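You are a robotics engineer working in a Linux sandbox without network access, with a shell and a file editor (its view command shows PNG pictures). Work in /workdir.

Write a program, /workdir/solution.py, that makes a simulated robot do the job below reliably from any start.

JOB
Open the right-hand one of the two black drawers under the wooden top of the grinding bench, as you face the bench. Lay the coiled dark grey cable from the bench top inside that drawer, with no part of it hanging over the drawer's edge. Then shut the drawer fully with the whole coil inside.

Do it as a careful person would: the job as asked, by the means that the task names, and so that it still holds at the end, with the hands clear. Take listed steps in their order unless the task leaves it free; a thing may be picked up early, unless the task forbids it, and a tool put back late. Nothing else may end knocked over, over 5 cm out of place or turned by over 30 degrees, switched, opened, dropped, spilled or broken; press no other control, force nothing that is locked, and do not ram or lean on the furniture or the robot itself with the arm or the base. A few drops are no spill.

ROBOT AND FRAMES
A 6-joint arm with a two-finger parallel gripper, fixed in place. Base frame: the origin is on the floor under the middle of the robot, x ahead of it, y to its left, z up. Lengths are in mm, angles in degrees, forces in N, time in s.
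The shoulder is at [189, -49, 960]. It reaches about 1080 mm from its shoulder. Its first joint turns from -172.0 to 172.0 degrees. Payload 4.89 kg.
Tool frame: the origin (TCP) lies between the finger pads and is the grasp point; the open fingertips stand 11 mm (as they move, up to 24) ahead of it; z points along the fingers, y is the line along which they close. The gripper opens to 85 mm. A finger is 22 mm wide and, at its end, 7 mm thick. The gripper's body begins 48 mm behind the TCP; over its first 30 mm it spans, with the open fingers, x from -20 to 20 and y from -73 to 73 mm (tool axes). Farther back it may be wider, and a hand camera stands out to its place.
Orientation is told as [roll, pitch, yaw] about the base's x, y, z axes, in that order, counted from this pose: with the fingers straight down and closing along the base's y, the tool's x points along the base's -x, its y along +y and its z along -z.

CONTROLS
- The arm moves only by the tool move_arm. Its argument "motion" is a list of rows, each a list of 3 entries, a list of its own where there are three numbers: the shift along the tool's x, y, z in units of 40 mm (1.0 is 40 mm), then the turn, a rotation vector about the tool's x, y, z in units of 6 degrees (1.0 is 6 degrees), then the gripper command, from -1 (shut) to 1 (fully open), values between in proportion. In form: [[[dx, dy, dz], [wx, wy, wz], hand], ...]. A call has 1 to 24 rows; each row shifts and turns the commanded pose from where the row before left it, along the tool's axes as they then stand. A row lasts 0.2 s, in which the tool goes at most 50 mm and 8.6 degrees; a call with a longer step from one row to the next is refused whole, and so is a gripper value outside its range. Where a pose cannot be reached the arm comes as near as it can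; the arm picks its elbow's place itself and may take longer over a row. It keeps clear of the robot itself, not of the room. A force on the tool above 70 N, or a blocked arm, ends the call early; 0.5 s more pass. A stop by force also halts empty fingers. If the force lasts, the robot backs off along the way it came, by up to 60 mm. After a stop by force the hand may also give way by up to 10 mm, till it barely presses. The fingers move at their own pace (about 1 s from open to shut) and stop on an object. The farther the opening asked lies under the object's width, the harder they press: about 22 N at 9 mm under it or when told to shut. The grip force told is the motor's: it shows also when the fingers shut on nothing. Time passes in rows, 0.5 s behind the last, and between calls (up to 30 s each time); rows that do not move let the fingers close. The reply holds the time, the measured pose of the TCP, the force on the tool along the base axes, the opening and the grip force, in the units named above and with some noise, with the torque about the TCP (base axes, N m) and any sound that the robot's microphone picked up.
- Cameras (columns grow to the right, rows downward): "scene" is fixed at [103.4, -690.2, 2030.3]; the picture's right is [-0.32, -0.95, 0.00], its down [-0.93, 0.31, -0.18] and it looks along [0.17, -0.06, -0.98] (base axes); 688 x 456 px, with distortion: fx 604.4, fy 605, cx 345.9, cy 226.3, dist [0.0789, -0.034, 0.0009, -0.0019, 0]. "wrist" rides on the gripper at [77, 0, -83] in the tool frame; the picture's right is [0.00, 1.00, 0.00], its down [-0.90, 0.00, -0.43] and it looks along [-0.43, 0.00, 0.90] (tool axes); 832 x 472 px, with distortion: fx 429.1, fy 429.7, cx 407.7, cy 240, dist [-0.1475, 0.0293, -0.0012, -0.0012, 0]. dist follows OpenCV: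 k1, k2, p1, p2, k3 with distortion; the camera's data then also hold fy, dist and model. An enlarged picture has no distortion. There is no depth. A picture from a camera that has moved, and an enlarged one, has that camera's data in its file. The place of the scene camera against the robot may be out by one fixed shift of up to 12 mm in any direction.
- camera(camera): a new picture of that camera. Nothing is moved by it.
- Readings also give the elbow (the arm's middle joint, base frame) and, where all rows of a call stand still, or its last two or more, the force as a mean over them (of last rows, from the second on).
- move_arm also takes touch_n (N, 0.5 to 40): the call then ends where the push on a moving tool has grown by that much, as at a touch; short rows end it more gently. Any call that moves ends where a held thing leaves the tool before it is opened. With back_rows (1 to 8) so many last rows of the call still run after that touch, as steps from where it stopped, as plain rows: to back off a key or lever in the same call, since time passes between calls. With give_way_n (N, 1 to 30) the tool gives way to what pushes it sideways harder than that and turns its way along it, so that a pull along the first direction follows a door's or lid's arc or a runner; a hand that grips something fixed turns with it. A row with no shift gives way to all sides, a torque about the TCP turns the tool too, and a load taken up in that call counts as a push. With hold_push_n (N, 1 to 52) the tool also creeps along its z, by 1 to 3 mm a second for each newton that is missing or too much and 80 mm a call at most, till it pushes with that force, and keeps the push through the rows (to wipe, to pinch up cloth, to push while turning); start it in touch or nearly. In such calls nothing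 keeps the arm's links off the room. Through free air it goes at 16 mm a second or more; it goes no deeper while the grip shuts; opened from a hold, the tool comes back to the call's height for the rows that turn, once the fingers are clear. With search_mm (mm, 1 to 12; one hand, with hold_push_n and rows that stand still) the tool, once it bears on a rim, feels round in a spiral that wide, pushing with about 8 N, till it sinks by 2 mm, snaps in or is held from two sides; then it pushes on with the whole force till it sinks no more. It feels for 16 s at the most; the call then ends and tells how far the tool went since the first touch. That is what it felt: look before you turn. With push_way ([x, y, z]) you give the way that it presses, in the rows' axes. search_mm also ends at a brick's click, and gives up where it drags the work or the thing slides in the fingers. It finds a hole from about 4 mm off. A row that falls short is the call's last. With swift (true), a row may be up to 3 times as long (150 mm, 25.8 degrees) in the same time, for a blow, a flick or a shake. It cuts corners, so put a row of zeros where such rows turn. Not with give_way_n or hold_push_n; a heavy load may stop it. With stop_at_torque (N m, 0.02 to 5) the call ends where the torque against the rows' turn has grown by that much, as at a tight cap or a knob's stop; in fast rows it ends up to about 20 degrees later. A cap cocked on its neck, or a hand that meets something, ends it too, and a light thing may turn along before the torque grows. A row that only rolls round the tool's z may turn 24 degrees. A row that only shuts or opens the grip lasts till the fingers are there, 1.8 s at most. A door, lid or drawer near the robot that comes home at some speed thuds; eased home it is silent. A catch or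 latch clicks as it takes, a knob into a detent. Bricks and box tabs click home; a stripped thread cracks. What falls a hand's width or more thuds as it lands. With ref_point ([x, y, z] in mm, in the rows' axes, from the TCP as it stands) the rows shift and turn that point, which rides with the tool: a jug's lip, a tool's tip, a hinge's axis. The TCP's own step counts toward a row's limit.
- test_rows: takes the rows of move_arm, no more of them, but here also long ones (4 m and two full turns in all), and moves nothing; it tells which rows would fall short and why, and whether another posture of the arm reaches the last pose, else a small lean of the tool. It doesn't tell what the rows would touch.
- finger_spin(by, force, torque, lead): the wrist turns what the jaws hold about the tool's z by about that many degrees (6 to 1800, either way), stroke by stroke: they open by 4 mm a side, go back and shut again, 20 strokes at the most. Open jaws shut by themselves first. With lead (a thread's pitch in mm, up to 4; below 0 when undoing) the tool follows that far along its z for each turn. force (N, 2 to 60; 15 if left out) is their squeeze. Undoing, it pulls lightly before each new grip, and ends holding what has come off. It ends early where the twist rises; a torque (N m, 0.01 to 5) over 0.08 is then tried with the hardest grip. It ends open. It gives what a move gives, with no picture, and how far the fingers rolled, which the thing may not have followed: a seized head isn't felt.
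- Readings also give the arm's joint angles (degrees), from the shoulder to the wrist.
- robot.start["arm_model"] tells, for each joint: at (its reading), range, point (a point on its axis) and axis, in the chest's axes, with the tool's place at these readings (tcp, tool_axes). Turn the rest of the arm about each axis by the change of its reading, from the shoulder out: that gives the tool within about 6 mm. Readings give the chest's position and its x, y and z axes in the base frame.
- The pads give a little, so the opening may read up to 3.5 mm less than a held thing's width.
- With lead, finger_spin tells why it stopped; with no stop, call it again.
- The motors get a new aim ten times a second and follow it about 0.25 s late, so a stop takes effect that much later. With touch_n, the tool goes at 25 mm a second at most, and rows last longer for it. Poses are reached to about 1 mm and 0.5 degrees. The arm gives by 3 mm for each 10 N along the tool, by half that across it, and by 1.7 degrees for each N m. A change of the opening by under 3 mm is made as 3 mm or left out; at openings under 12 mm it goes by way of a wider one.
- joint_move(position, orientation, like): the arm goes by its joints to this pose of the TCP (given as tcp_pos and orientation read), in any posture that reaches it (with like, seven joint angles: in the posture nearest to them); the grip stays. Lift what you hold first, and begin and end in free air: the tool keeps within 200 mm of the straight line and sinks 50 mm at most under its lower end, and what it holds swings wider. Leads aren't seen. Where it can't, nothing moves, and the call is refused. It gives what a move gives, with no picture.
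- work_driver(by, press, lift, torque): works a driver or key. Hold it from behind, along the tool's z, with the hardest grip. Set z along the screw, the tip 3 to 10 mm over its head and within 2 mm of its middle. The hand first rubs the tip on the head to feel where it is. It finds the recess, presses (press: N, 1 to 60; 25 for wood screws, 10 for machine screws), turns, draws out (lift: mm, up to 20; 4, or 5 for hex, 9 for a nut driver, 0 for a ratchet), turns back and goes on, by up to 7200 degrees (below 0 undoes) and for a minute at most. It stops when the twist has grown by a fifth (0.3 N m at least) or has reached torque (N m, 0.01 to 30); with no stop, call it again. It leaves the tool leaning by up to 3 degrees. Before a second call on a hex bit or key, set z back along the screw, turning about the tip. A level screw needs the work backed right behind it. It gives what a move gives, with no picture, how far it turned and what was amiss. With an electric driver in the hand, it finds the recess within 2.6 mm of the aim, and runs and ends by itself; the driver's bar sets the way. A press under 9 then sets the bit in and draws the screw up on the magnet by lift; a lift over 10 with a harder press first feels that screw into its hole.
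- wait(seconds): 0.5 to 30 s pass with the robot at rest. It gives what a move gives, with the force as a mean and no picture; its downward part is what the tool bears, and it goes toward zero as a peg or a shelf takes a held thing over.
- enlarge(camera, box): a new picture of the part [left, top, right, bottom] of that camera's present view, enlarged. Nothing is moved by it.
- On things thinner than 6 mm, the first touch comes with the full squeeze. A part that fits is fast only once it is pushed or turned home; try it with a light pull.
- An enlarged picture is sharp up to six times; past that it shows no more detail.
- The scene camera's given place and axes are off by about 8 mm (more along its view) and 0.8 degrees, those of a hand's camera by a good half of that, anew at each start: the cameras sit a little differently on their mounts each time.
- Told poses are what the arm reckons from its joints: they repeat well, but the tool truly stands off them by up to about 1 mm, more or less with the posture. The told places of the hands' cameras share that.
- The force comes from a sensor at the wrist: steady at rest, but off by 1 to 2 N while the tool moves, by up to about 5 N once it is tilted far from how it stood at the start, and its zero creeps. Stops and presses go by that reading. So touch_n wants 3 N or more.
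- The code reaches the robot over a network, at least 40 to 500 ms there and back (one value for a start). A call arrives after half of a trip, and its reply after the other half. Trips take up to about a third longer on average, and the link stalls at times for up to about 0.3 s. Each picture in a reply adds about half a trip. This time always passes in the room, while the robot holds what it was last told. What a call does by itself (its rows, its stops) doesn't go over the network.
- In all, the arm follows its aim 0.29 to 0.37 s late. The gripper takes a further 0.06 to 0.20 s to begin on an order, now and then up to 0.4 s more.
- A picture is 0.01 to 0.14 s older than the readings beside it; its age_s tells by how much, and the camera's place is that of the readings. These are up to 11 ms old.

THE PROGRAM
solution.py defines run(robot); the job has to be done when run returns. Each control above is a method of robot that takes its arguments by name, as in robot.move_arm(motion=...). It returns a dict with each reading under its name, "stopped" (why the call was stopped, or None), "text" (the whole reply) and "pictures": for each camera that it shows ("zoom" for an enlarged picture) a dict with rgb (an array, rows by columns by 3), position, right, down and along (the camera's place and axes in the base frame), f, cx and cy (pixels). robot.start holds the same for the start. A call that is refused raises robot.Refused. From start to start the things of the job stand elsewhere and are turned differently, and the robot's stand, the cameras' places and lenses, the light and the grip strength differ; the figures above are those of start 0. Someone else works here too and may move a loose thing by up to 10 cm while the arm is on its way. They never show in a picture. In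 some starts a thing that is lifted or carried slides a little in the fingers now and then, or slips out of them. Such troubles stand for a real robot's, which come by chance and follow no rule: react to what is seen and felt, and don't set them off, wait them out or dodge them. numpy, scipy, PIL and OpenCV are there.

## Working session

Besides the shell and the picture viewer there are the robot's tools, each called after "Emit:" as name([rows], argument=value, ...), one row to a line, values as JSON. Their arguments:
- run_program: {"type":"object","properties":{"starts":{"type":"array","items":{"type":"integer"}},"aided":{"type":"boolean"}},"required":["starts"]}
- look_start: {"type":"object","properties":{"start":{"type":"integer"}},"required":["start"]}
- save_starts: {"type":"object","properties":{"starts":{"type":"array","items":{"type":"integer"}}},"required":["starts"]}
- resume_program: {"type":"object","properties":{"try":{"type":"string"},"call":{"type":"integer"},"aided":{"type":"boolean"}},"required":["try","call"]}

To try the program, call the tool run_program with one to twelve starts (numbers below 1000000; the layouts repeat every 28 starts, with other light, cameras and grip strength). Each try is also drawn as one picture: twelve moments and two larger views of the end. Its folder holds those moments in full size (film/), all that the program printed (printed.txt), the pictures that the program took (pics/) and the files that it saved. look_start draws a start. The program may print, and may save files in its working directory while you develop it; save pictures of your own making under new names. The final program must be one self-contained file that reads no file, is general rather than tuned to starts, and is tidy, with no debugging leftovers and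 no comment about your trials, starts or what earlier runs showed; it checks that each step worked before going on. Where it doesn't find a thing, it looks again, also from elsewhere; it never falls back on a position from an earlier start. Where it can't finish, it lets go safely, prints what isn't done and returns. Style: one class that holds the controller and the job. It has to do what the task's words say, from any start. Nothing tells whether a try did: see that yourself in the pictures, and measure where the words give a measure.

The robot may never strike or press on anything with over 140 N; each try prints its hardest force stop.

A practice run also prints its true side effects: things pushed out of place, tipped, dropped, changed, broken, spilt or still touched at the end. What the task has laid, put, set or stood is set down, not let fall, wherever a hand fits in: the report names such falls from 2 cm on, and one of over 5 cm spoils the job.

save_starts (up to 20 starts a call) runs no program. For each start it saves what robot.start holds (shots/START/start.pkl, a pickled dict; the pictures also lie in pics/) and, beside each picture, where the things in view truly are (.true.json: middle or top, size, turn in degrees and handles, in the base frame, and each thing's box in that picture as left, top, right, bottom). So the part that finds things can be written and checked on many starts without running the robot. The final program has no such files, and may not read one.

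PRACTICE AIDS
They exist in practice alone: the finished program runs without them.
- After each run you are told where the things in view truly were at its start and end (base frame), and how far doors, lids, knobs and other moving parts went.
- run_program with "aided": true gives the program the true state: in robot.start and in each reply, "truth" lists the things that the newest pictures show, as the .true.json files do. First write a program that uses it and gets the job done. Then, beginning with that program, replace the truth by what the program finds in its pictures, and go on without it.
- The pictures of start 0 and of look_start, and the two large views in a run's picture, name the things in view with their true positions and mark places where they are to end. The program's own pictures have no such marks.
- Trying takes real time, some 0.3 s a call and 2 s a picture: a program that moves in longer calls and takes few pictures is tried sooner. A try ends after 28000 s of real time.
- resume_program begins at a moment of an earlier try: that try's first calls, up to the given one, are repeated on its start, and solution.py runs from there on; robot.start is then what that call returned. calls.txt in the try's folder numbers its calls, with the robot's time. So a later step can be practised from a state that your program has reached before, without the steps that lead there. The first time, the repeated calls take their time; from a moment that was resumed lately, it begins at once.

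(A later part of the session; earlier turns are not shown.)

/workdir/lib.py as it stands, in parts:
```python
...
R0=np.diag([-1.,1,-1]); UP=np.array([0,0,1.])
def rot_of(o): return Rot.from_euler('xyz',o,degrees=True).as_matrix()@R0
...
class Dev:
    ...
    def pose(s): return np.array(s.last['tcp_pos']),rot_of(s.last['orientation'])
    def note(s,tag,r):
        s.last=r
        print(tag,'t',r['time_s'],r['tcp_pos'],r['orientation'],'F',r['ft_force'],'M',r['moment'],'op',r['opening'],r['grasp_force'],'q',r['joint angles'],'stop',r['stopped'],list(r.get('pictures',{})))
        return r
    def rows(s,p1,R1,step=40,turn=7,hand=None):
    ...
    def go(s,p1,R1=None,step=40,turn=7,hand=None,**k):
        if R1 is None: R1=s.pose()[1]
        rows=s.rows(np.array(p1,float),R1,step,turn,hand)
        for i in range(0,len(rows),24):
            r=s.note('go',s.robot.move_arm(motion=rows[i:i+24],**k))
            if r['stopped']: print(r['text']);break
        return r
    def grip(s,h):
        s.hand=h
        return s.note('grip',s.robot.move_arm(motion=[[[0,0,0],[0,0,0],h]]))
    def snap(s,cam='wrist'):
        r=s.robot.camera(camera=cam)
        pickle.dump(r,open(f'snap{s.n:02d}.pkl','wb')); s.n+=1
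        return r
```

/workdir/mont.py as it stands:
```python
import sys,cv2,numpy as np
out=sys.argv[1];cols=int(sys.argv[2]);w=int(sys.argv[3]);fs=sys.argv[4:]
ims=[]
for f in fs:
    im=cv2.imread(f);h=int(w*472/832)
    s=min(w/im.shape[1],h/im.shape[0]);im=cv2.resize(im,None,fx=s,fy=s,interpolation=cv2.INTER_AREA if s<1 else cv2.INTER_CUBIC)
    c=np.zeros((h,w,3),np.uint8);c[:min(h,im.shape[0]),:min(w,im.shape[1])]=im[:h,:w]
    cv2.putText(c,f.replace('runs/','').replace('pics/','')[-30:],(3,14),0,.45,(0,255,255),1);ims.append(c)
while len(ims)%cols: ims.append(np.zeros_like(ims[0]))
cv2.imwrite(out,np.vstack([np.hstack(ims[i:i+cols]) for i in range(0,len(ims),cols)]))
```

View /workdir/viz/a.png

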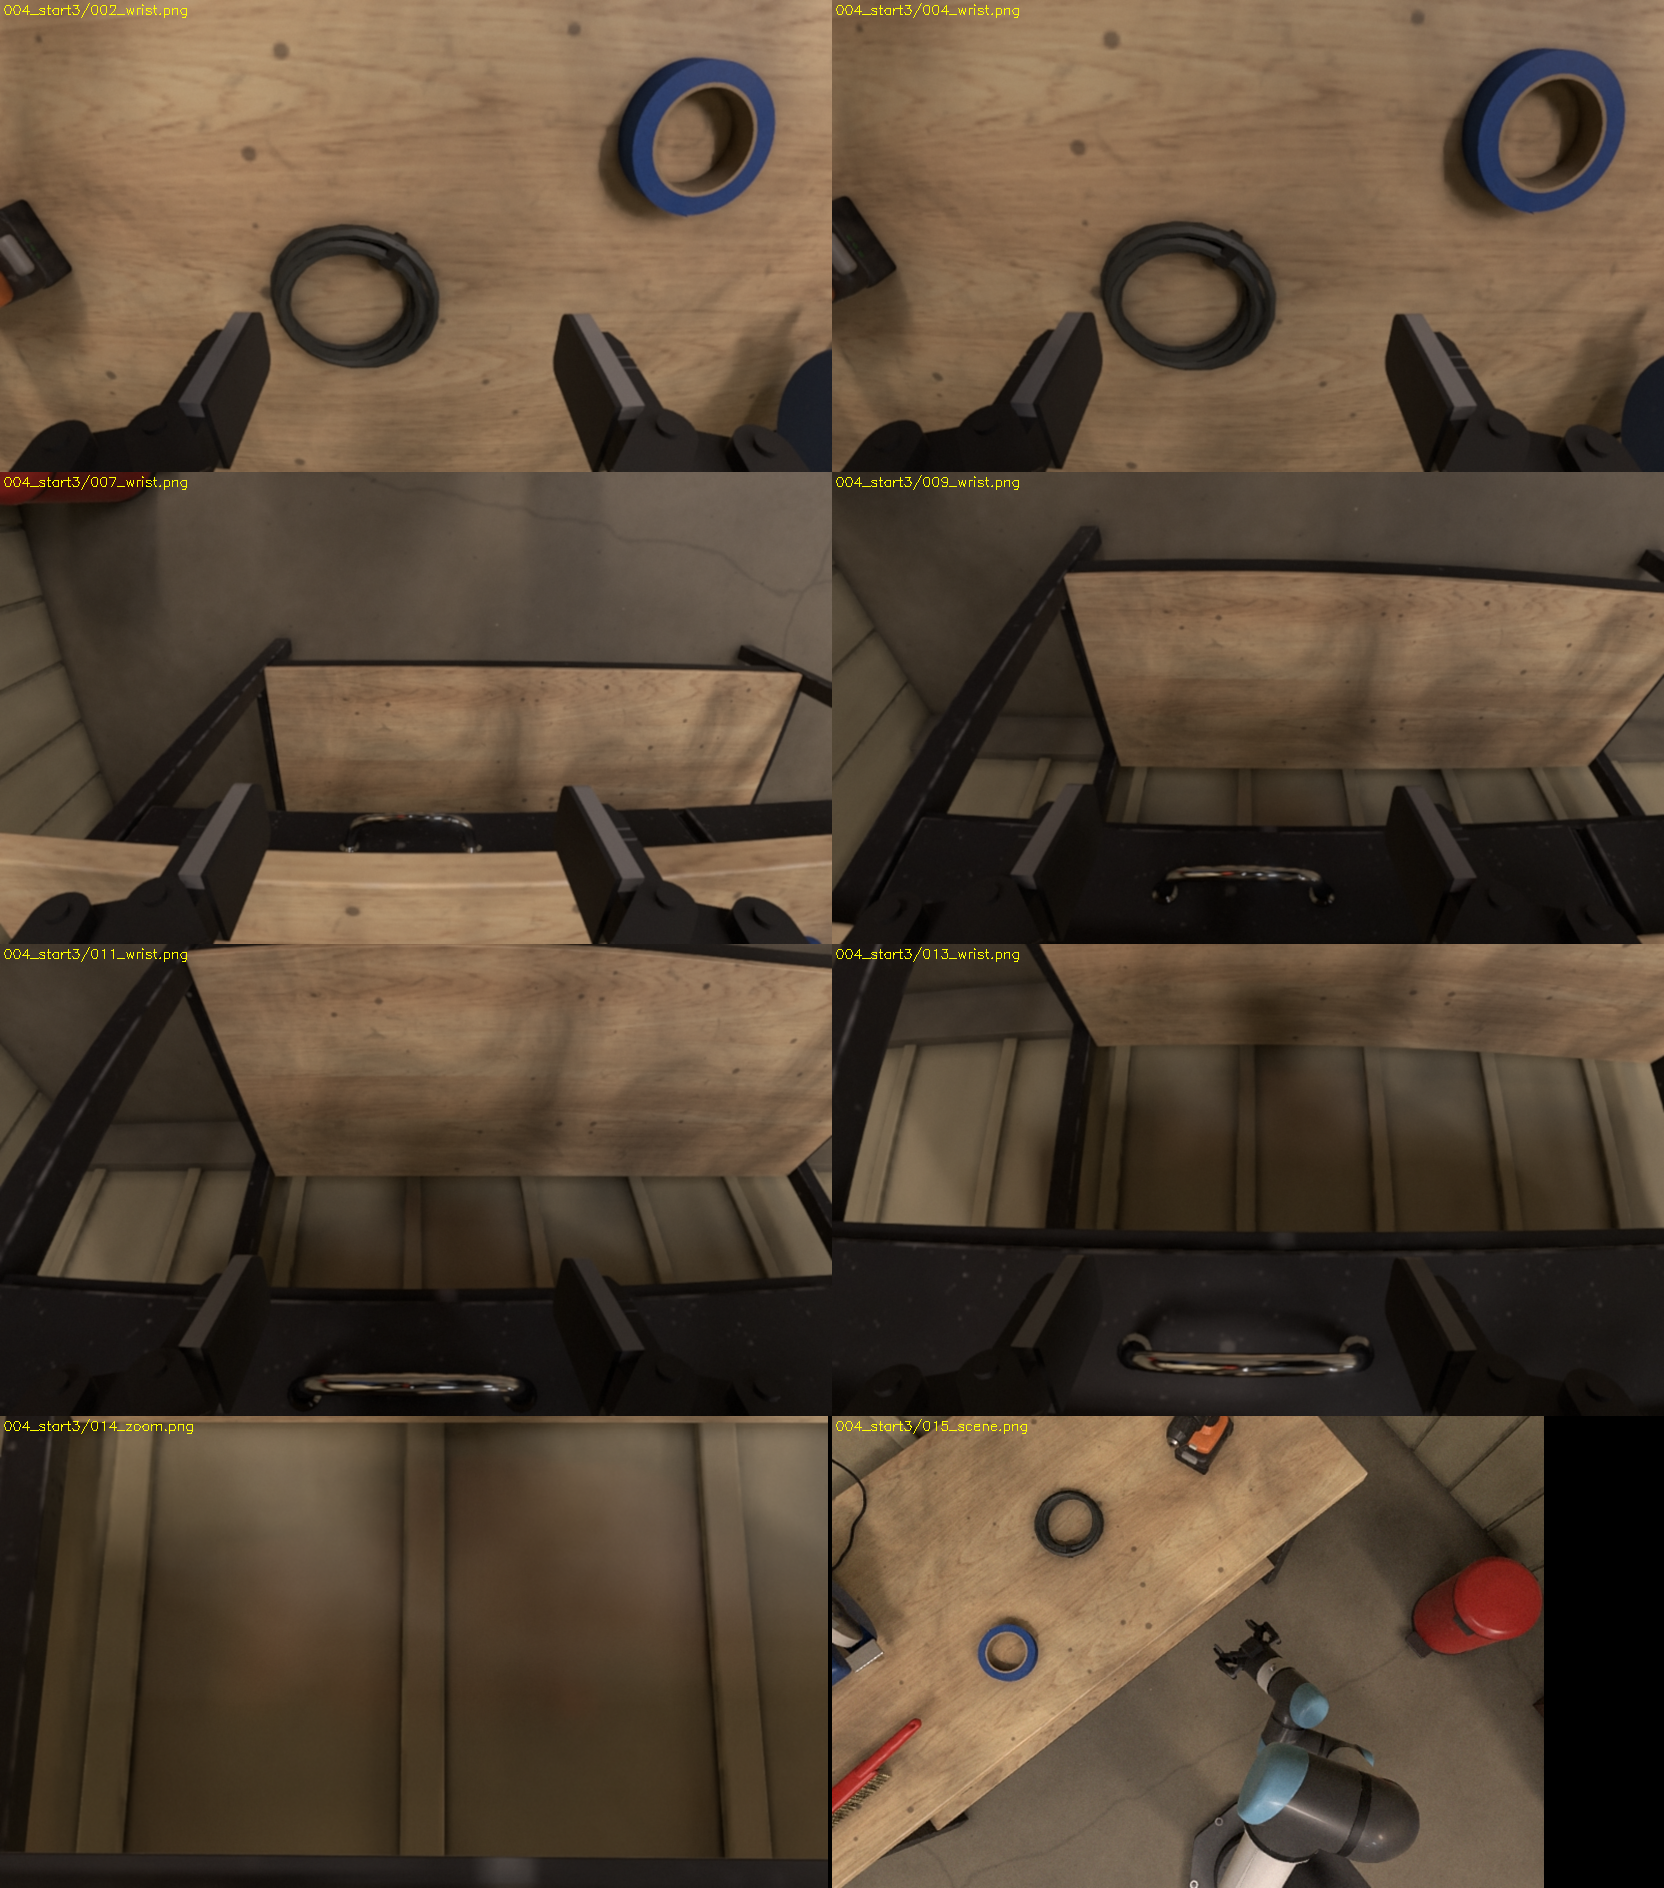

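```bash
cd /workdir; cat > cam.py <<'E'
import numpy as np, cv2, json, pickle
class Cam:
    def __init__(s,p):
        s.rgb=p['rgb'];s.pos=np.array(p['position'],float)
        R=np.array([p['right'],p['down'],p['along']],float);u,_,v=np.linalg.svd(R);s.R=u@v
        s.K=np.array([[p['f'],0,p['cx']],[0,p.get('fy',p['f']),p['cy']],[0,0,1.]]);s.dist=np.array(p.get('dist',np.zeros(5)),float)
    @staticmethod
    def load(f):
        p=json.load(open(f.replace('.png','.json')));p['rgb']=cv2.imread(f)[...,::-1].copy();return Cam(p)
    def project(s,P):
        q=(np.asarray(P,float)-s.pos)@s.R.T
        z=np.maximum(q[...,2],1e-6);x=q[...,0]/z;y=q[...,1]/z;r2=x*x+y*y;k1,k2,p1,p2,k3=s.dist
        bad=(q[...,2]<=1)|(r2>2.5);r2=np.minimum(r2,2.5)
        g=1+r2*(k1+r2*(k2+r2*k3))
        u=x*g+2*p1*x*y+p2*(r2+2*x*x);v=y*g+p1*(r2+2*y*y)+2*p2*x*y
        o=np.stack([u*s.K[0,0]+s.K[0,2],v*s.K[1,1]+s.K[1,2]],-1);o[bad]=-1e4
        return o
    def rays(s,uv):
        n=cv2.undistortPointsIter(np.asarray(uv,float).reshape(-1,1,2),s.K,s.dist,None,None,(3,30,1e-6)).reshape(-1,2)
        d=np.c_[n,np.ones(len(n))]@s.R;return d/np.linalg.norm(d,axis=1)[:,None]
    def hit(s,uv,n,d):
        r=s.rays(uv);n=np.array(n,float);return s.pos+r*((d-s.pos@n)/(r@n))[:,None]
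    def ortho(s,o,a,b,na,nb):
        P=np.array(o,float)+np.arange(na)[None,:,None]*np.array(a,float)+np.arange(nb)[:,None,None]*np.array(b,float)
        m=s.project(P).astype(np.float32)
        return cv2.remap(s.rgb,m[...,0],m[...,1],cv2.INTER_CUBIC)
def tri(cams,uvs):
    A=np.zeros((3,3));b=np.zeros(3)
    for c,u in zip(cams,uvs):
        d=c.rays([u])[0];M=np.eye(3)-np.outer(d,d);A+=M;b+=M@c.pos
    P=np.linalg.solve(A,b);return P,[np.round(c.project(P)-u,1) for c,u in zip(cams,uvs)]
E
python3 - <<'E'
from cam import *
D='runs/004_start3/pics/'
cs=[Cam.load(D+f'{i:03d}_wrist.png') for i in (7,9,11,13)]
# handle feet
print(tri(cs,[(350,376),(333,425),(305,452),(303,399)]))
print(tri(cs,[(472,378),(493,426),(520,455),(524,401)]))
print(tri(cs,[(412,345),(410,401),(412,440),(413,420)]))
ims=[]
for c in cs:
    im=c.ortho([745,-329+200,920],[0,-.5,0],[0,0,-.5],800,440)
    im=(255*(im/255.)**.6).astype(np.uint8).copy()
    for z in range(700,921,20): cv2.line(im,(0,(920-z)*2),(15,(920-z)*2),(255,255,0));cv2.putText(im,str(z),(16,(920-z)*2+4),0,.35,(255,255,0))
    ims.append(im)
c=Cam.load(D+'004_wrist.png')
im=c.ortho([992+110,-191+200,915],[0,-.5,0],[-.5,0,0],800,440);im=(255*(im/255.)**.6).astype(np.uint8).copy();cv2.circle(im,(400,220),154,(0,255,0));cv2.circle(im,(400,220),2,(0,255,0));ims.append(im)
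c=Cam.load(D+'015_scene.png')
im=c.ortho([706+500,-329+700,900],[0,-1.6,0],[-1.6,0,0],800,440);cv2.circle(im,(int(700/1.6),int(500/1.6)),3,(0,255,0));ims.append(im)
cv2.imwrite('viz/a.png',np.vstack([np.hstack(ims[i:i+2]) for i in (0,2,4)])[...,::-1])
E
```

```text
(array([ 751.5201096 , -390.36515166,  794.89325859]), [array([-2.1,  1.5]), array([ 0.2, -3.3]), array([ 1.7, -2.8]), array([2., 5.])])
(array([ 754.18765513, -260.54663943,  796.21702085]), [array([-0.9,  1.7]), array([-2.5, -1.1]), array([ 2.1, -4.9]), array([2.9, 4.6])])
(array([ 706.3776416 , -326.59015241,  795.95358478]), [array([-3.3, -0. ]), array([1.3, 0. ]), array([1.9, 0.1]), array([ 3., -0.])])
```

View /workdir/viz/a.png

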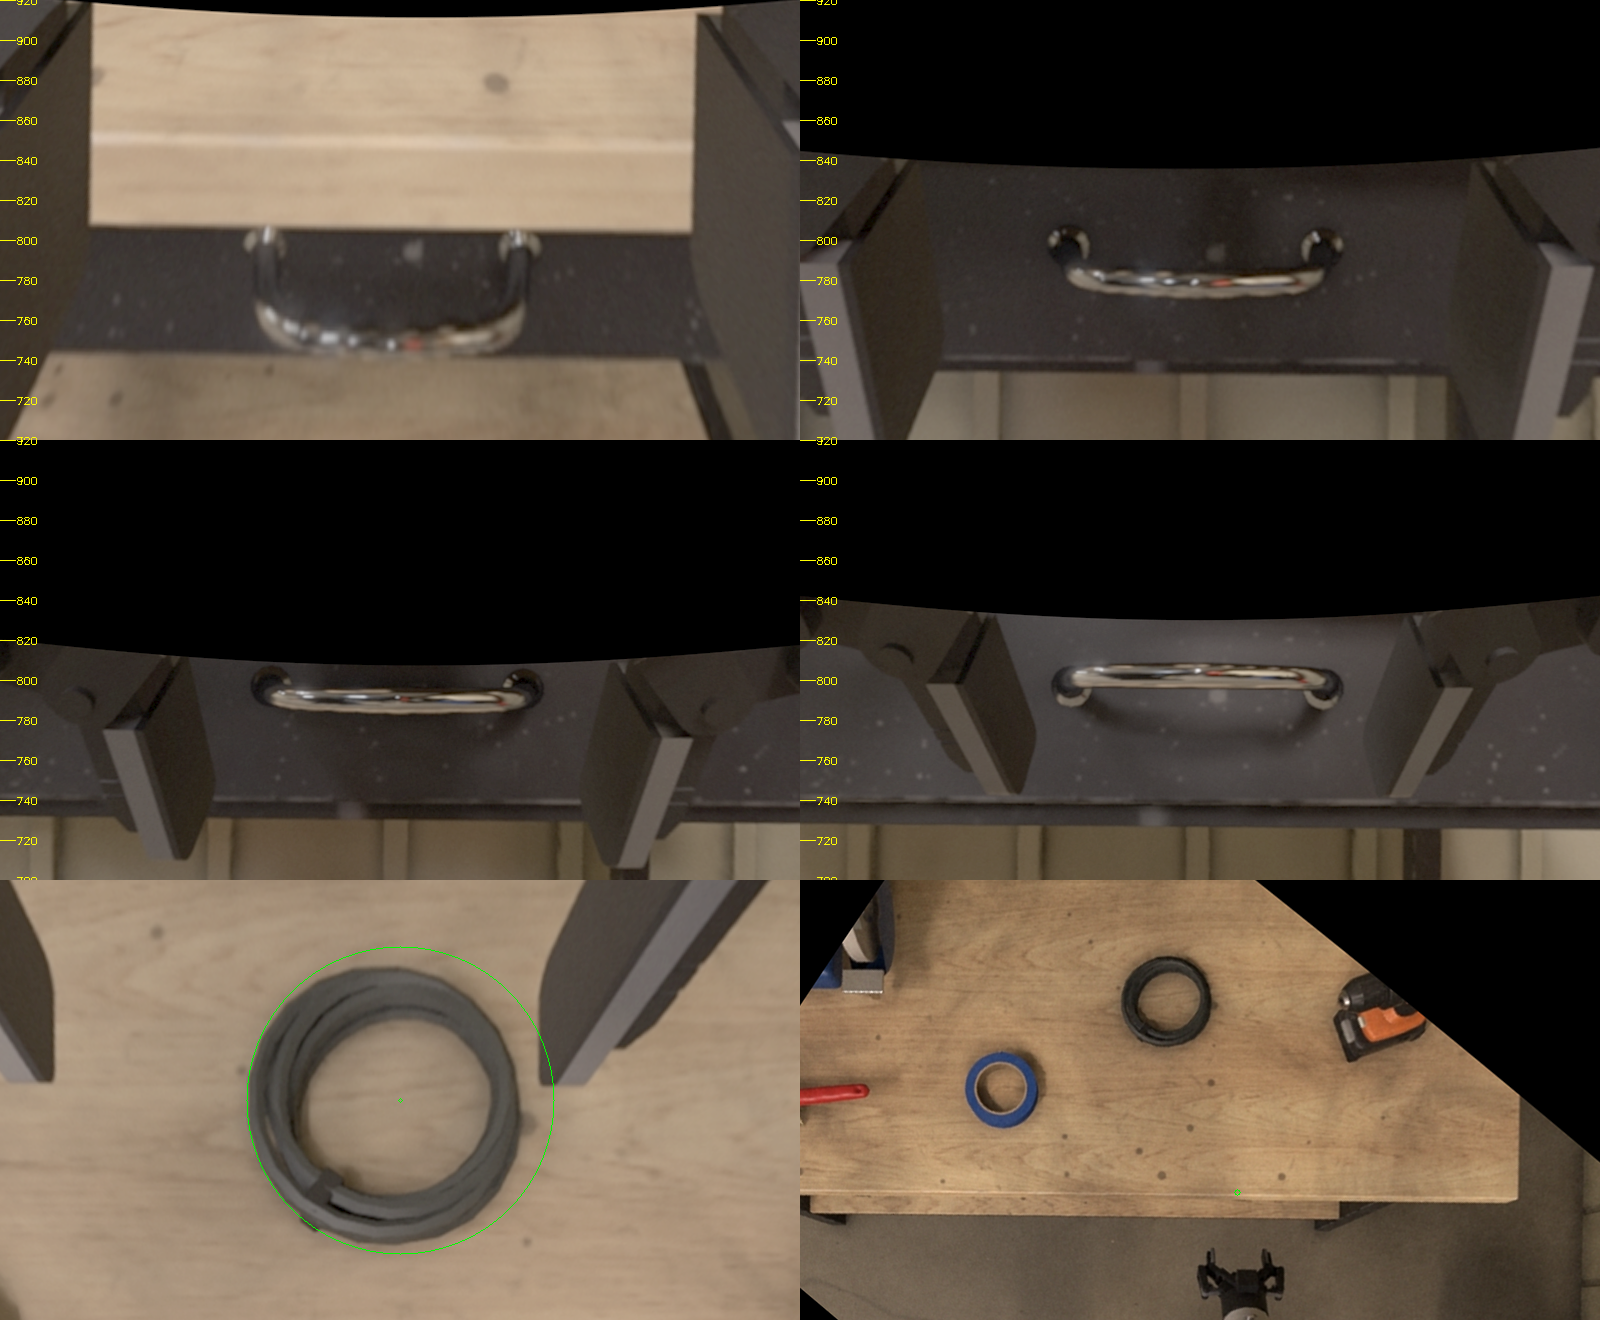

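```bash
cd /workdir; cat >> lib.py <<'E'
def rx(a): return Rot.from_euler('x',a,degrees=True).as_matrix()
def ry(a): return Rot.from_euler('y',a,degrees=True).as_matrix()
def rz(a): return Rot.from_euler('z',a,degrees=True).as_matrix()
def fk(q):
    q1,q2,q4,q5,q6,q7=q; s=np.radians
    A=rz(q1);B=A@ry(q2+q4-q5);R=B@rx(90-q6)@R0@rz(q7)
    p=np.array([60,0,960.])+A@[425*np.sin(s(q2))+392*np.sin(s(q2+q4)),134,425*np.cos(s(q2))+392*np.cos(s(q2+q4))]+B[:,0]*100+242*R[:,2]
    return p,R
def ik(p,R):
    W=p-242*R[:,2]-[60,0,960];rho=np.hypot(*W[:2])
    q1=np.degrees(np.arctan2(W[1],W[0])-np.arcsin(134/rho));M=rz(-q1)@R@R0
    psi=np.degrees(np.arcsin(M[1,2]));phi=np.degrees(np.arctan2(M[0,2],M[2,2]))
    N=rx(psi)@ry(-phi)@M;q7=-np.degrees(np.arctan2(N[1,0],N[0,0]))
    w=rz(-q1)@W-ry(phi)[:,0]*100;c=(w[0]**2+w[2]**2-425**2-392**2)/(2*425*392)
    q4=np.arccos(c);q2=np.degrees(np.arctan2(w[0],w[2])-np.arctan2(392*np.sin(q4),425+392*np.cos(q4)));q4=np.degrees(q4)
    return np.array([q1,q2,q4,q2+q4-phi,90+psi,q7])
def qof(r): return np.delete(np.array(r['joint angles']),2)
def follow(d,poses,**k):
    p0,Ra=d.pose();rows=[]
    for p,R in poses:
        rows.append([(Ra.T@(p-p0)/40).tolist(),(np.degrees(Rot.from_matrix(Ra.T@R).as_rotvec())/6).tolist(),d.hand]);p0,Ra=p,R
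    for i in range(0,len(rows),24):
        r=d.note('follow',d.robot.move_arm(motion=rows[i:i+24],**k))
        if r['stopped'] or 'out of reach' in r['text']: print(r['text']);break
def jgo(d,p,R):
    q0=qof(d.last);q1=ik(p,R);n=2
    while True:
        P=[fk(q0+(q1-q0)*t) for t in np.linspace(0,1,n+1)]
        if all(np.linalg.norm(a[0]-b[0])<42 and np.degrees(Rot.from_matrix(a[1].T@b[1]).magnitude())<7.5 for a,b in zip(P,P[1:])):break
        n+=1
    follow(d,P[1:])
E
python3 - <<'E'
from lib import *
from cam import *
for s in range(0,40,4):
    d=pickle.load(open(f'shots/{s}/start.pkl','rb'));q=qof(d);p,R=fk(q);print(np.round(p-d['tcp_pos'],1),np.round(ik(np.array(d['tcp_pos']),rot_of(d['orientation']))-q,1),d['arm_model']['point'][0])
ims=[]
for s,c in [(0,'wrist'),(10,'wrist'),(27,'scene'),(7,'scene'),(29,'scene'),(33,'scene'),(35,'scene'),(11,'scene')]:
    C=Cam.load(f'shots/{s}/pics/000_{c}.png');im=C.ortho([400,400,797],[0,-2,0],[-2,0,0],400,400);im=(255*(im/255.)**.6).astype(np.uint8).copy()
    for k in range(0,400,50): cv2.line(im,(k,0),(k,400),(0,90,0));cv2.line(im,(0,k),(400,k),(0,90,0))
    ims.append(im)
cv2.imwrite('viz/a.png',np.vstack([np.hstack(ims[i:i+4]) for i in (0,4)])[...,::-1])
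E
cat lib.py > solution.py; cat >> solution.py <<'E'
def run(robot):
    d=Dev(robot)
    T={t['name']:t for t in robot.start['truth']}
    dr=T['right grinding bench drawer'];h=np.array(dr['handles'][0]);out=np.array(dr['axis']);out/=np.linalg.norm(out)
    rt=np.cross(UP,out)
    c=np.array(T['coiled grey lead']['centre'])
    def tool(tilt,roll=0):
        z=-UP*np.cos(np.radians(tilt))-out*np.sin(np.radians(tilt)); y=-rt; x=np.cross(y,z)
        return np.c_[x,y,z]@Rot.from_euler('z',roll,degrees=True).as_matrix()
    def dr_now(): return [t for t in d.snap()['truth']]
    hand=lambda w: w/42.5-1
    d.hand=hand(36)
    jgo(d,h+UP*300+out*200,tool(10,0))
    R=tool(72,90);z=R[:,2]
    jgo(d,h+out*150+UP*30,R);d.snap();d.snap('scene')
    d.go(h-z*70,R);d.snap()
    d.go(h-z*10,R,step=10,touch_n=10);d.snap()
    d.grip(-1);d.snap()
    for k in (3,6,10,20,40,80,120):
        d.go(h-z*10+out*k,R,step=10)
    print(dr_now())
    d.grip(hand(26))
    h2=h+out*120
    follow(d,[(h2-tool(t,90)[:,2]*10,tool(t,90)) for t in np.linspace(72,25,10)[1:]]);d.snap()
    R=tool(25,90);z=R[:,2]
    d.grip(-1)
    for k in (40,100,160):
        d.go(h2-z*10+out*k,R,step=15)
    print(dr_now());d.snap('scene')
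    d.grip(hand(30))
    d.go(h2+out*160-z*100,R)
    d.hand=1
    jgo(d,h+out*280+UP*300,tool(0,0));d.snap();d.snap('scene')
    jgo(d,h+out*130+UP*200,tool(0,0));d.snap()
    jgo(d,h+out*130+UP*200,tool(0,90));d.snap()
    d.grip(-1)
    d.go(h+out*130+UP*20)
    d.go(h+out*130+UP*-80,step=4,touch_n=5);d.snap()
    d.go(h+out*130+UP*150)
    d.go(h+out*238+rt*150+UP*150)
    d.go(h+out*238+rt*150+UP*90)
    d.go(h+out*238+rt*150+UP*40,step=4,touch_n=5);d.snap()
    d.go(h+out*238+rt*150+UP*200)
    r=d.snap('scene')
    print(dr_now())
E
```

```text
[ 0.3 -0.1  0.1] [-0. -0.  0.  0. -0. -0.] [60.0, 0.0, 0.0]
[-0.3 -0.1 -0.3] [-0.1 -0.  -0.  -0.  -0.  -0.1] [60.0, 0.0, 0.0]
[-0.2 -0.3 -0.3] [ 0.1  0.  -0.   0.1  0.   0.1] [60.0, 0.0, 0.0]
[0.2 0.1 0.1] [-0.  0.  0.  0.  0. -0.] [60.0, 0.0, 0.0]
[ 0.3  0.1 -0.3] [ 0.  -0.  -0.  -0.1  0.   0. ] [60.0, 0.0, 0.0]
[-0.4 -0.5 -0.2] [ 0.1  0.  -0.   0.1  0.  -0. ] [60.0, 0.0, 0.0]
[ 0.4 -0.4  0.8] [-0.1 -0.   0.1 -0.   0.  -0.1] [60.0, 0.0, 0.0]
[-0.1  0.1 -0.2] [ 0.  -0.   0.   0.1  0.   0. ] [60.0, 0.0, 0.0]
[-0.1  0.1 -0.3] [-0.   0.  -0.1 -0.   0.   0.1] [60.0, 0.0, 0.0]
[ 0.1 -0.1 -0.2] [-0. -0.  0. -0.  0. -0.] [60.0, 0.0, 0.0]
```

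Emit:
run_program(starts=[3], aided=true)

```text
start 3: the program ran to its end; ended at 61 s after 48 calls; force stops 0; side effects: none; picture: runs/005_start3/film.png
truly, at the start (base frame, mm): right grinding bench drawer middle [888.0, -329.0, 778.0], slid to 0.0 (shut 0.0, open 415.0); coiled grey lead middle [992.0, -191.0, 911.0], turned 143.0 degrees
truly, at the end (base frame, mm): right grinding bench drawer middle [607.0, -329.0, 778.0], slid to 281.2 (shut 0.0, open 415.0); coiled grey lead middle [992.0, -191.0, 911.0], turned 143.0 degrees; right grinding bench drawer inside top [708.0, -329.0, 747.0], turned -90.0 degrees
truly, parts that move: right grinding bench drawer slides from 0 (shut) to 415 (open) mm: 0 at the start, 0 to 281.2 on the way, 281.2 at the end
tation: [0.1, -0.2, -89.8]
ft_force: [-0.1, 0.1, 1.1]
moment: [-0.05, -0.04, 0.02]
opening: 0.0
grasp_force: 26.3
joint angles: [-45.1, 34.6, 0.0, 104.6, 139.5, 90.0, 44.7]
elbow: [235.0, -166.2, 1310.1]
joints allow a turn about the tool's z of: [130.0, -220.0]
chest position: [0.1, 0.1, 960.0]
chest axes: [[1.0, 0.0, 0.0], [0.0, 1.0, 0.0], [0.0, 0.0, 1.0]]
stopped in row 15: the force on the tool changed by as much as was asked; the commanded pose now lies on the row's line, as far along as the tool got
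go t 54.8 [575.4, -327.8, 948.1] [0.2, -0.3, -89.8] F [-0.4, 0.1, -0.3] M [0.0, -0.06, -0.01] op 0.0 26.1 q [-45.1, 19.5, 0.0, 96.4, 116.2, 90.0, 44.6] stop None []
go t 56.5 [467.7, -479.9, 947.7] [0.2, -0.1, -89.8] F [0.4, 0.5, 0.0] M [-0.07, 0.05, 0.01] op 0.0 26.4 q [-62.0, 22.0, 0.0, 92.9, 115.0, 89.8, 27.8] stop None []
go t 57.6 [467.9, -479.3, 888.1] [0.1, -0.2, -89.8] F [0.0, 0.1, 0.1] M [-0.01, -0.01, 0.02] op 0.0 26.8 q [-61.9, 25.8, 0.0, 97.1, 123.1, 90.0, 27.9] stop None []
go t 59.0 [467.6, -479.2, 881.9] [0.1, -0.2, -89.8] F [0.1, 0.1, 0.7] M [-0.04, -0.02, 0.02] op 0.0 26.8 q [-61.9, 26.2, 0.0, 97.5, 123.9, 90.0, 27.9] stop stopped in row 4: the force on the tool changed by as much as was asked; the commanded pose now lies on the row's line, as far along as the tool got []
time_s: 59.0
tcp_pos: [467.6, -479.2, 881.9]
orientation: [0.1, -0.2, -89.8]
ft_force: [0.1, 0.1, 0.7]
moment: [-0.04, -0.02, 0.02]
opening: 0.0
grasp_force: 26.8
joint angles: [-61.9, 26.2, 0.0, 97.5, 123.9, 90.0, 27.9]
elbow: [155.0, -162.0, 1341.0]
joints allow a turn about the tool's z of: [140.0, -200.0]
chest position: [0.1, 0.1, 960.0]
chest axes: [[1.0, 0.0, 0.0], [0.0, 1.0, 0.0], [0.0, 0.0, 1.0]]
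stopped in row 4: the force on the tool changed by as much as was asked; the commanded pose now lies on the row's line, as far along as the tool got
go t 60.4 [468.4, -478.8, 998.1] [0.2, -0.3, -89.8] F [-0.4, 0.5, -0.4] M [-0.07, -0.07, 0.01] op 0.0 27.3 q [-61.8, 19.4, 0.0, 88.7, 108.3, 90.0, 27.9] stop None []
[{'name': 'right grinding bench drawer', 'centre': [607.0, -329.0, 778.0], 'handles': [[425.0, -329.0, 798.0]], 'moves': 'slides', 'axis': [-1.0, 0.0, 0.0], 'now': 281.2, 'shut_open': [0.0, 415.0]}, {'name': 'coiled grey lead', 'centre': [992.0, -191.0, 911.0], 'size': [154.0, 154.0, 28.0], 'yaw': 143.0, 'tilt': 0, 'foot_top_z': [897.0, 925.0]}, {'name': 'right grinding bench drawer inside', 'top': [708.0, -329.0, 747.0], 'size': [618.0, 442.0], 'yaw': -90.0}]
```

View /workdir/viz/a.png

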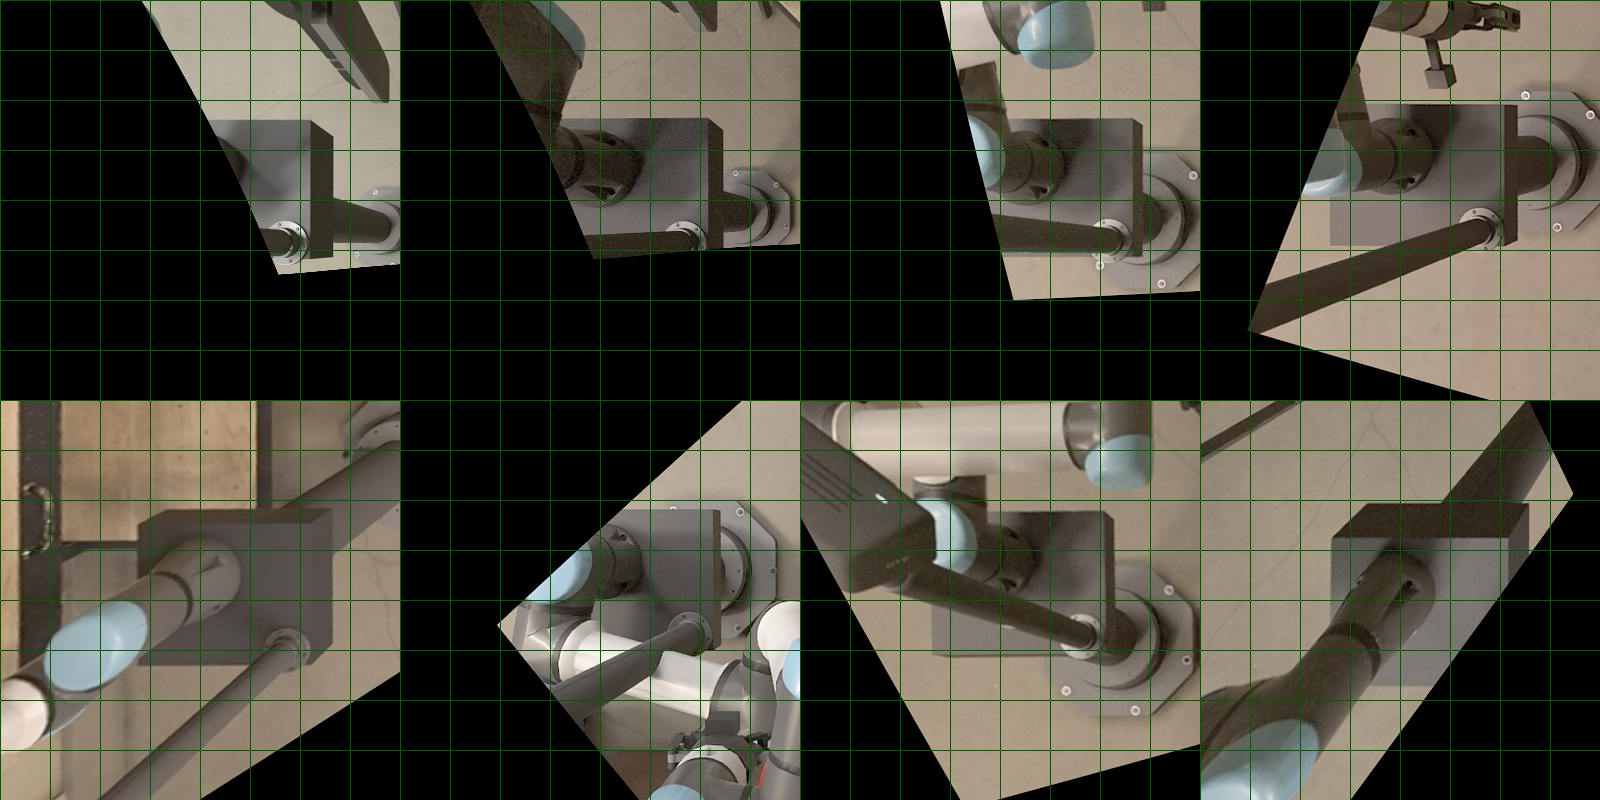

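```bash
cd /workdir; grep -E "^(go|grip|follow|\[)" runs/005_start3/printed.txt | cut -c1-230; python3 mont.py viz/a.png 3 660 $(ls runs/005_start3/pics/*.png | tail -n +3)
```

```text
follow t 3.5 [506.1, -329.3, 1098.1] [0.1, -9.9, 0.2] F [0.1, 0.4, 0.3] M [-0.06, 0.03, -0.01] op 36.0 0.0 q [-54.1, 2.3, 0.0, 96.2, 104.2, 81.9, -53.9] stop None []
follow t 8.0 [556.7, -329.2, 828.6] [72.1, -0.1, -90.0] F [0.4, 0.5, 1.5] M [0.04, 0.25, -0.13] op 36.0 0.1 q [-69.4, 52.0, 0.0, 128.2, 227.6, 27.1, 50.6] stop None []
go t 9.5 [639.7, -329.2, 818.9] [71.9, 0.0, -90.1] F [0.2, 0.6, 1.8] M [0.03, 0.27, -0.15] op 36.0 0.1 q [-59.5, 55.9, 0.0, 116.0, 229.3, 35.1, 62.4] stop None []
go t 12.7 [696.2, -329.7, 801.9] [71.9, 0.0, -90.2] F [-0.4, 0.9, 1.8] M [0.02, 0.24, -0.17] op 36.0 0.0 q [-53.9, 60.2, 0.0, 106.8, 228.2, 40.0, 67.2] stop None []
grip t 14.3 [696.1, -329.7, 801.8] [72.0, 0.2, -90.3] F [0.1, 0.8, 2.3] M [0.15, 0.09, -0.09] op 11.2 35.6 q [-53.9, 60.2, 0.0, 106.8, 228.2, 40.0, 67.4] stop None []
go t 15.4 [695.8, -329.7, 801.5] [72.2, 0.2, -90.2] F [7.7, -2.9, 5.4] M [0.25, 0.38, -0.4] op 11.2 35.9 q [-54.0, 60.4, 0.0, 106.8, 228.7, 39.8, 67.5] stop None []
go t 16.3 [693.1, -329.7, 801.5] [72.2, 0.2, -90.2] F [14.5, -5.0, 5.2] M [0.31, 0.25, -0.29] op 11.2 36.0 q [-54.2, 60.3, 0.0, 107.1, 228.8, 39.5, 67.3] stop None []
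go t 17.2 [685.0, -329.8, 801.7] [71.9, 0.0, -89.8] F [10.4, -5.8, 8.0] M [0.46, 0.21, -0.62] op 11.2 35.5 q [-55.0, 59.8, 0.0, 108.4, 228.5, 38.7, 65.9] stop None []
go t 18.1 [674.0, -329.7, 801.7] [72.1, -0.1, -89.9] F [4.7, -8.2, 7.7] M [0.37, 0.14, -0.32] op 11.2 35.1 q [-56.0, 59.6, 0.0, 109.9, 229.5, 37.9, 65.3] stop None []
go t 19.2 [656.9, -329.8, 801.6] [72.2, -0.1, -90.0] F [6.2, -10.2, 11.8] M [0.42, 0.17, -0.35] op 11.2 36.0 q [-57.7, 59.2, 0.0, 112.4, 230.5, 36.4, 64.0] stop None []
go t 20.9 [616.0, -329.6, 801.5] [72.2, -0.2, -90.0] F [6.9, -12.0, 11.8] M [0.41, 0.14, -0.32] op 11.6 35.9 q [-62.1, 58.1, 0.0, 118.1, 231.7, 32.8, 59.8] stop None []
go t 22.4 [576.5, -329.7, 801.6] [71.9, 0.0, -90.0] F [6.6, -14.7, 13.1] M [0.42, 0.06, -0.5] op 11.2 35.9 q [-66.9, 56.9, 0.0, 123.7, 230.9, 29.1, 53.9] stop None []
[{'name': 'right grinding bench drawer', 'centre': [769.0, -329.0, 778.0], 'handles': [[586.0, -329.0, 798.0]], 'moves': 'slides', 'axis': [-1.0, 0.0, 0.0], 'now': 119.9, 'shut_open': [0.0, 415.0]}, {'name': 'coiled grey lead', 'c
grip t 24.7 [576.4, -329.7, 801.6] [71.9, 0.2, -90.1] F [0.4, 0.6, 1.8] M [0.03, 0.28, -0.15] op 25.7 0.0 q [-66.9, 57.0, 0.0, 123.7, 231.0, 29.0, 54.2] stop None []
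follow t 27.2 [580.2, -323.9, 804.6] [24.6, -0.4, -89.3] F [-0.1, 0.2, 0.7] M [-0.02, 0.03, -0.03] op 25.7 0.1 q [-52.3, 29.4, 0.0, 118.6, 163.7, 70.8, 39.6] stop None []
grip t 28.6 [581.4, -324.0, 805.8] [24.7, -0.2, -90.0] F [4.4, 0.3, 3.0] M [0.18, -0.03, -0.43] op 12.4 36.1 q [-52.2, 29.4, 0.0, 118.5, 163.8, 70.8, 40.5] stop None []
go t 29.9 [542.7, -323.9, 806.0] [24.7, 0.5, -90.4] F [5.2, 16.6, 3.4] M [0.13, 0.1, -0.59] op 12.4 35.6 q [-56.0, 26.5, 0.0, 123.4, 164.1, 69.5, 37.1] stop None []
go t 31.7 [482.5, -324.1, 805.9] [25.0, 1.0, -89.7] F [5.4, 33.6, 4.4] M [0.34, 0.07, -0.58] op 12.4 35.6 q [-62.8, 22.2, 0.0, 130.4, 163.6, 67.4, 29.4] stop None []
go t 33.4 [421.2, -328.4, 806.0] [25.3, 0.1, -90.0] F [5.2, 36.2, 3.3] M [0.45, -0.04, -0.38] op 12.1 36.0 q [-70.7, 18.0, 0.0, 136.9, 163.6, 66.2, 21.2] stop None []
[{'name': 'right grinding bench drawer', 'centre': [607.0, -329.0, 778.0], 'handles': [[425.0, -329.0, 798.0]], 'moves': 'slides', 'axis': [-1.0, 0.0, 0.0], 'now': 281.2, 'shut_open': [0.0, 415.0]}, {'name': 'coiled grey lead', 'c
grip t 35.7 [421.2, -328.4, 806.0] [25.3, 0.4, -90.6] F [0.4, 0.4, 0.6] M [-0.03, 0.06, -0.04] op 30.4 0.1 q [-70.6, 17.9, 0.0, 137.0, 163.7, 66.2, 21.9] stop None []
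go t 37.0 [382.5, -339.4, 890.7] [24.7, -2.1, -88.8] F [-0.1, 0.6, 0.1] M [-0.06, -0.01, -0.05] op 30.4 0.1 q [-76.0, 1.7, 0.0, 135.7, 145.1, 66.4, 14.0] stop None []
follow t 40.4 [425.1, -329.4, 1098.3] [-0.2, -0.1, 0.2] F [0.0, 0.4, -0.7] M [-0.04, -0.01, 0.01] op 85.2 0.2 q [-57.8, -2.3, 0.0, 98.9, 96.8, 90.0, -58.0] stop None []
follow t 42.3 [576.6, -328.5, 996.6] [0.4, 0.3, -0.5] F [0.0, 0.2, -0.2] M [-0.02, -0.02, 0.01] op 85.2 0.0 q [-45.2, 17.5, 0.0, 91.2, 108.2, 89.9, -44.7] stop None []
follow t 45.5 [575.9, -329.6, 999.1] [0.1, -0.2, -89.8] F [0.0, 0.3, 0.0] M [-0.04, 0.01, 0.0] op 85.2 0.0 q [-45.2, 17.1, 0.0, 91.6, 108.9, 90.1, 44.6] stop None []
grip t 47.8 [575.9, -329.6, 999.1] [0.1, -0.2, -89.8] F [-0.3, 0.3, 0.1] M [-0.04, -0.04, 0.01] op 0.0 26.7 q [-45.2, 17.1, 0.0, 91.6, 108.9, 90.0, 44.6] stop None []
go t 49.5 [576.3, -328.8, 818.3] [0.1, -0.2, -89.8] F [-0.2, 0.6, 0.0] M [-0.09, -0.04, 0.02] op 0.0 26.4 q [-45.1, 29.8, 0.0, 103.5, 133.5, 90.1, 44.6] stop None []
go t 53.0 [576.9, -329.4, 771.0] [0.1, -0.2, -89.8] F [-0.1, 0.1, 1.1] M [-0.05, -0.04, 0.02] op 0.0 26.3 q [-45.1, 34.6, 0.0, 104.6, 139.5, 90.0, 44.7] stop stopped in row 15: the force on the tool changed by as much as was asked
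go t 54.8 [575.4, -327.8, 948.1] [0.2, -0.3, -89.8] F [-0.4, 0.1, -0.3] M [0.0, -0.06, -0.01] op 0.0 26.1 q [-45.1, 19.5, 0.0, 96.4, 116.2, 90.0, 44.6] stop None []
go t 56.5 [467.7, -479.9, 947.7] [0.2, -0.1, -89.8] F [0.4, 0.5, 0.0] M [-0.07, 0.05, 0.01] op 0.0 26.4 q [-62.0, 22.0, 0.0, 92.9, 115.0, 89.8, 27.8] stop None []
go t 57.6 [467.9, -479.3, 888.1] [0.1, -0.2, -89.8] F [0.0, 0.1, 0.1] M [-0.01, -0.01, 0.02] op 0.0 26.8 q [-61.9, 25.8, 0.0, 97.1, 123.1, 90.0, 27.9] stop None []
go t 59.0 [467.6, -479.2, 881.9] [0.1, -0.2, -89.8] F [0.1, 0.1, 0.7] M [-0.04, -0.02, 0.02] op 0.0 26.8 q [-61.9, 26.2, 0.0, 97.5, 123.9, 90.0, 27.9] stop stopped in row 4: the force on the tool changed by as much as was asked; t
go t 60.4 [468.4, -478.8, 998.1] [0.2, -0.3, -89.8] F [-0.4, 0.5, -0.4] M [-0.07, -0.07, 0.01] op 0.0 27.3 q [-61.8, 19.4, 0.0, 88.7, 108.3, 90.0, 27.9] stop None []
[{'name': 'right grinding bench drawer', 'centre': [607.0, -329.0, 778.0], 'handles': [[425.0, -329.0, 798.0]], 'moves': 'slides', 'axis': [-1.0, 0.0, 0.0], 'now': 281.2, 'shut_open': [0.0, 415.0]}, {'name': 'coiled grey lead', 'c
```

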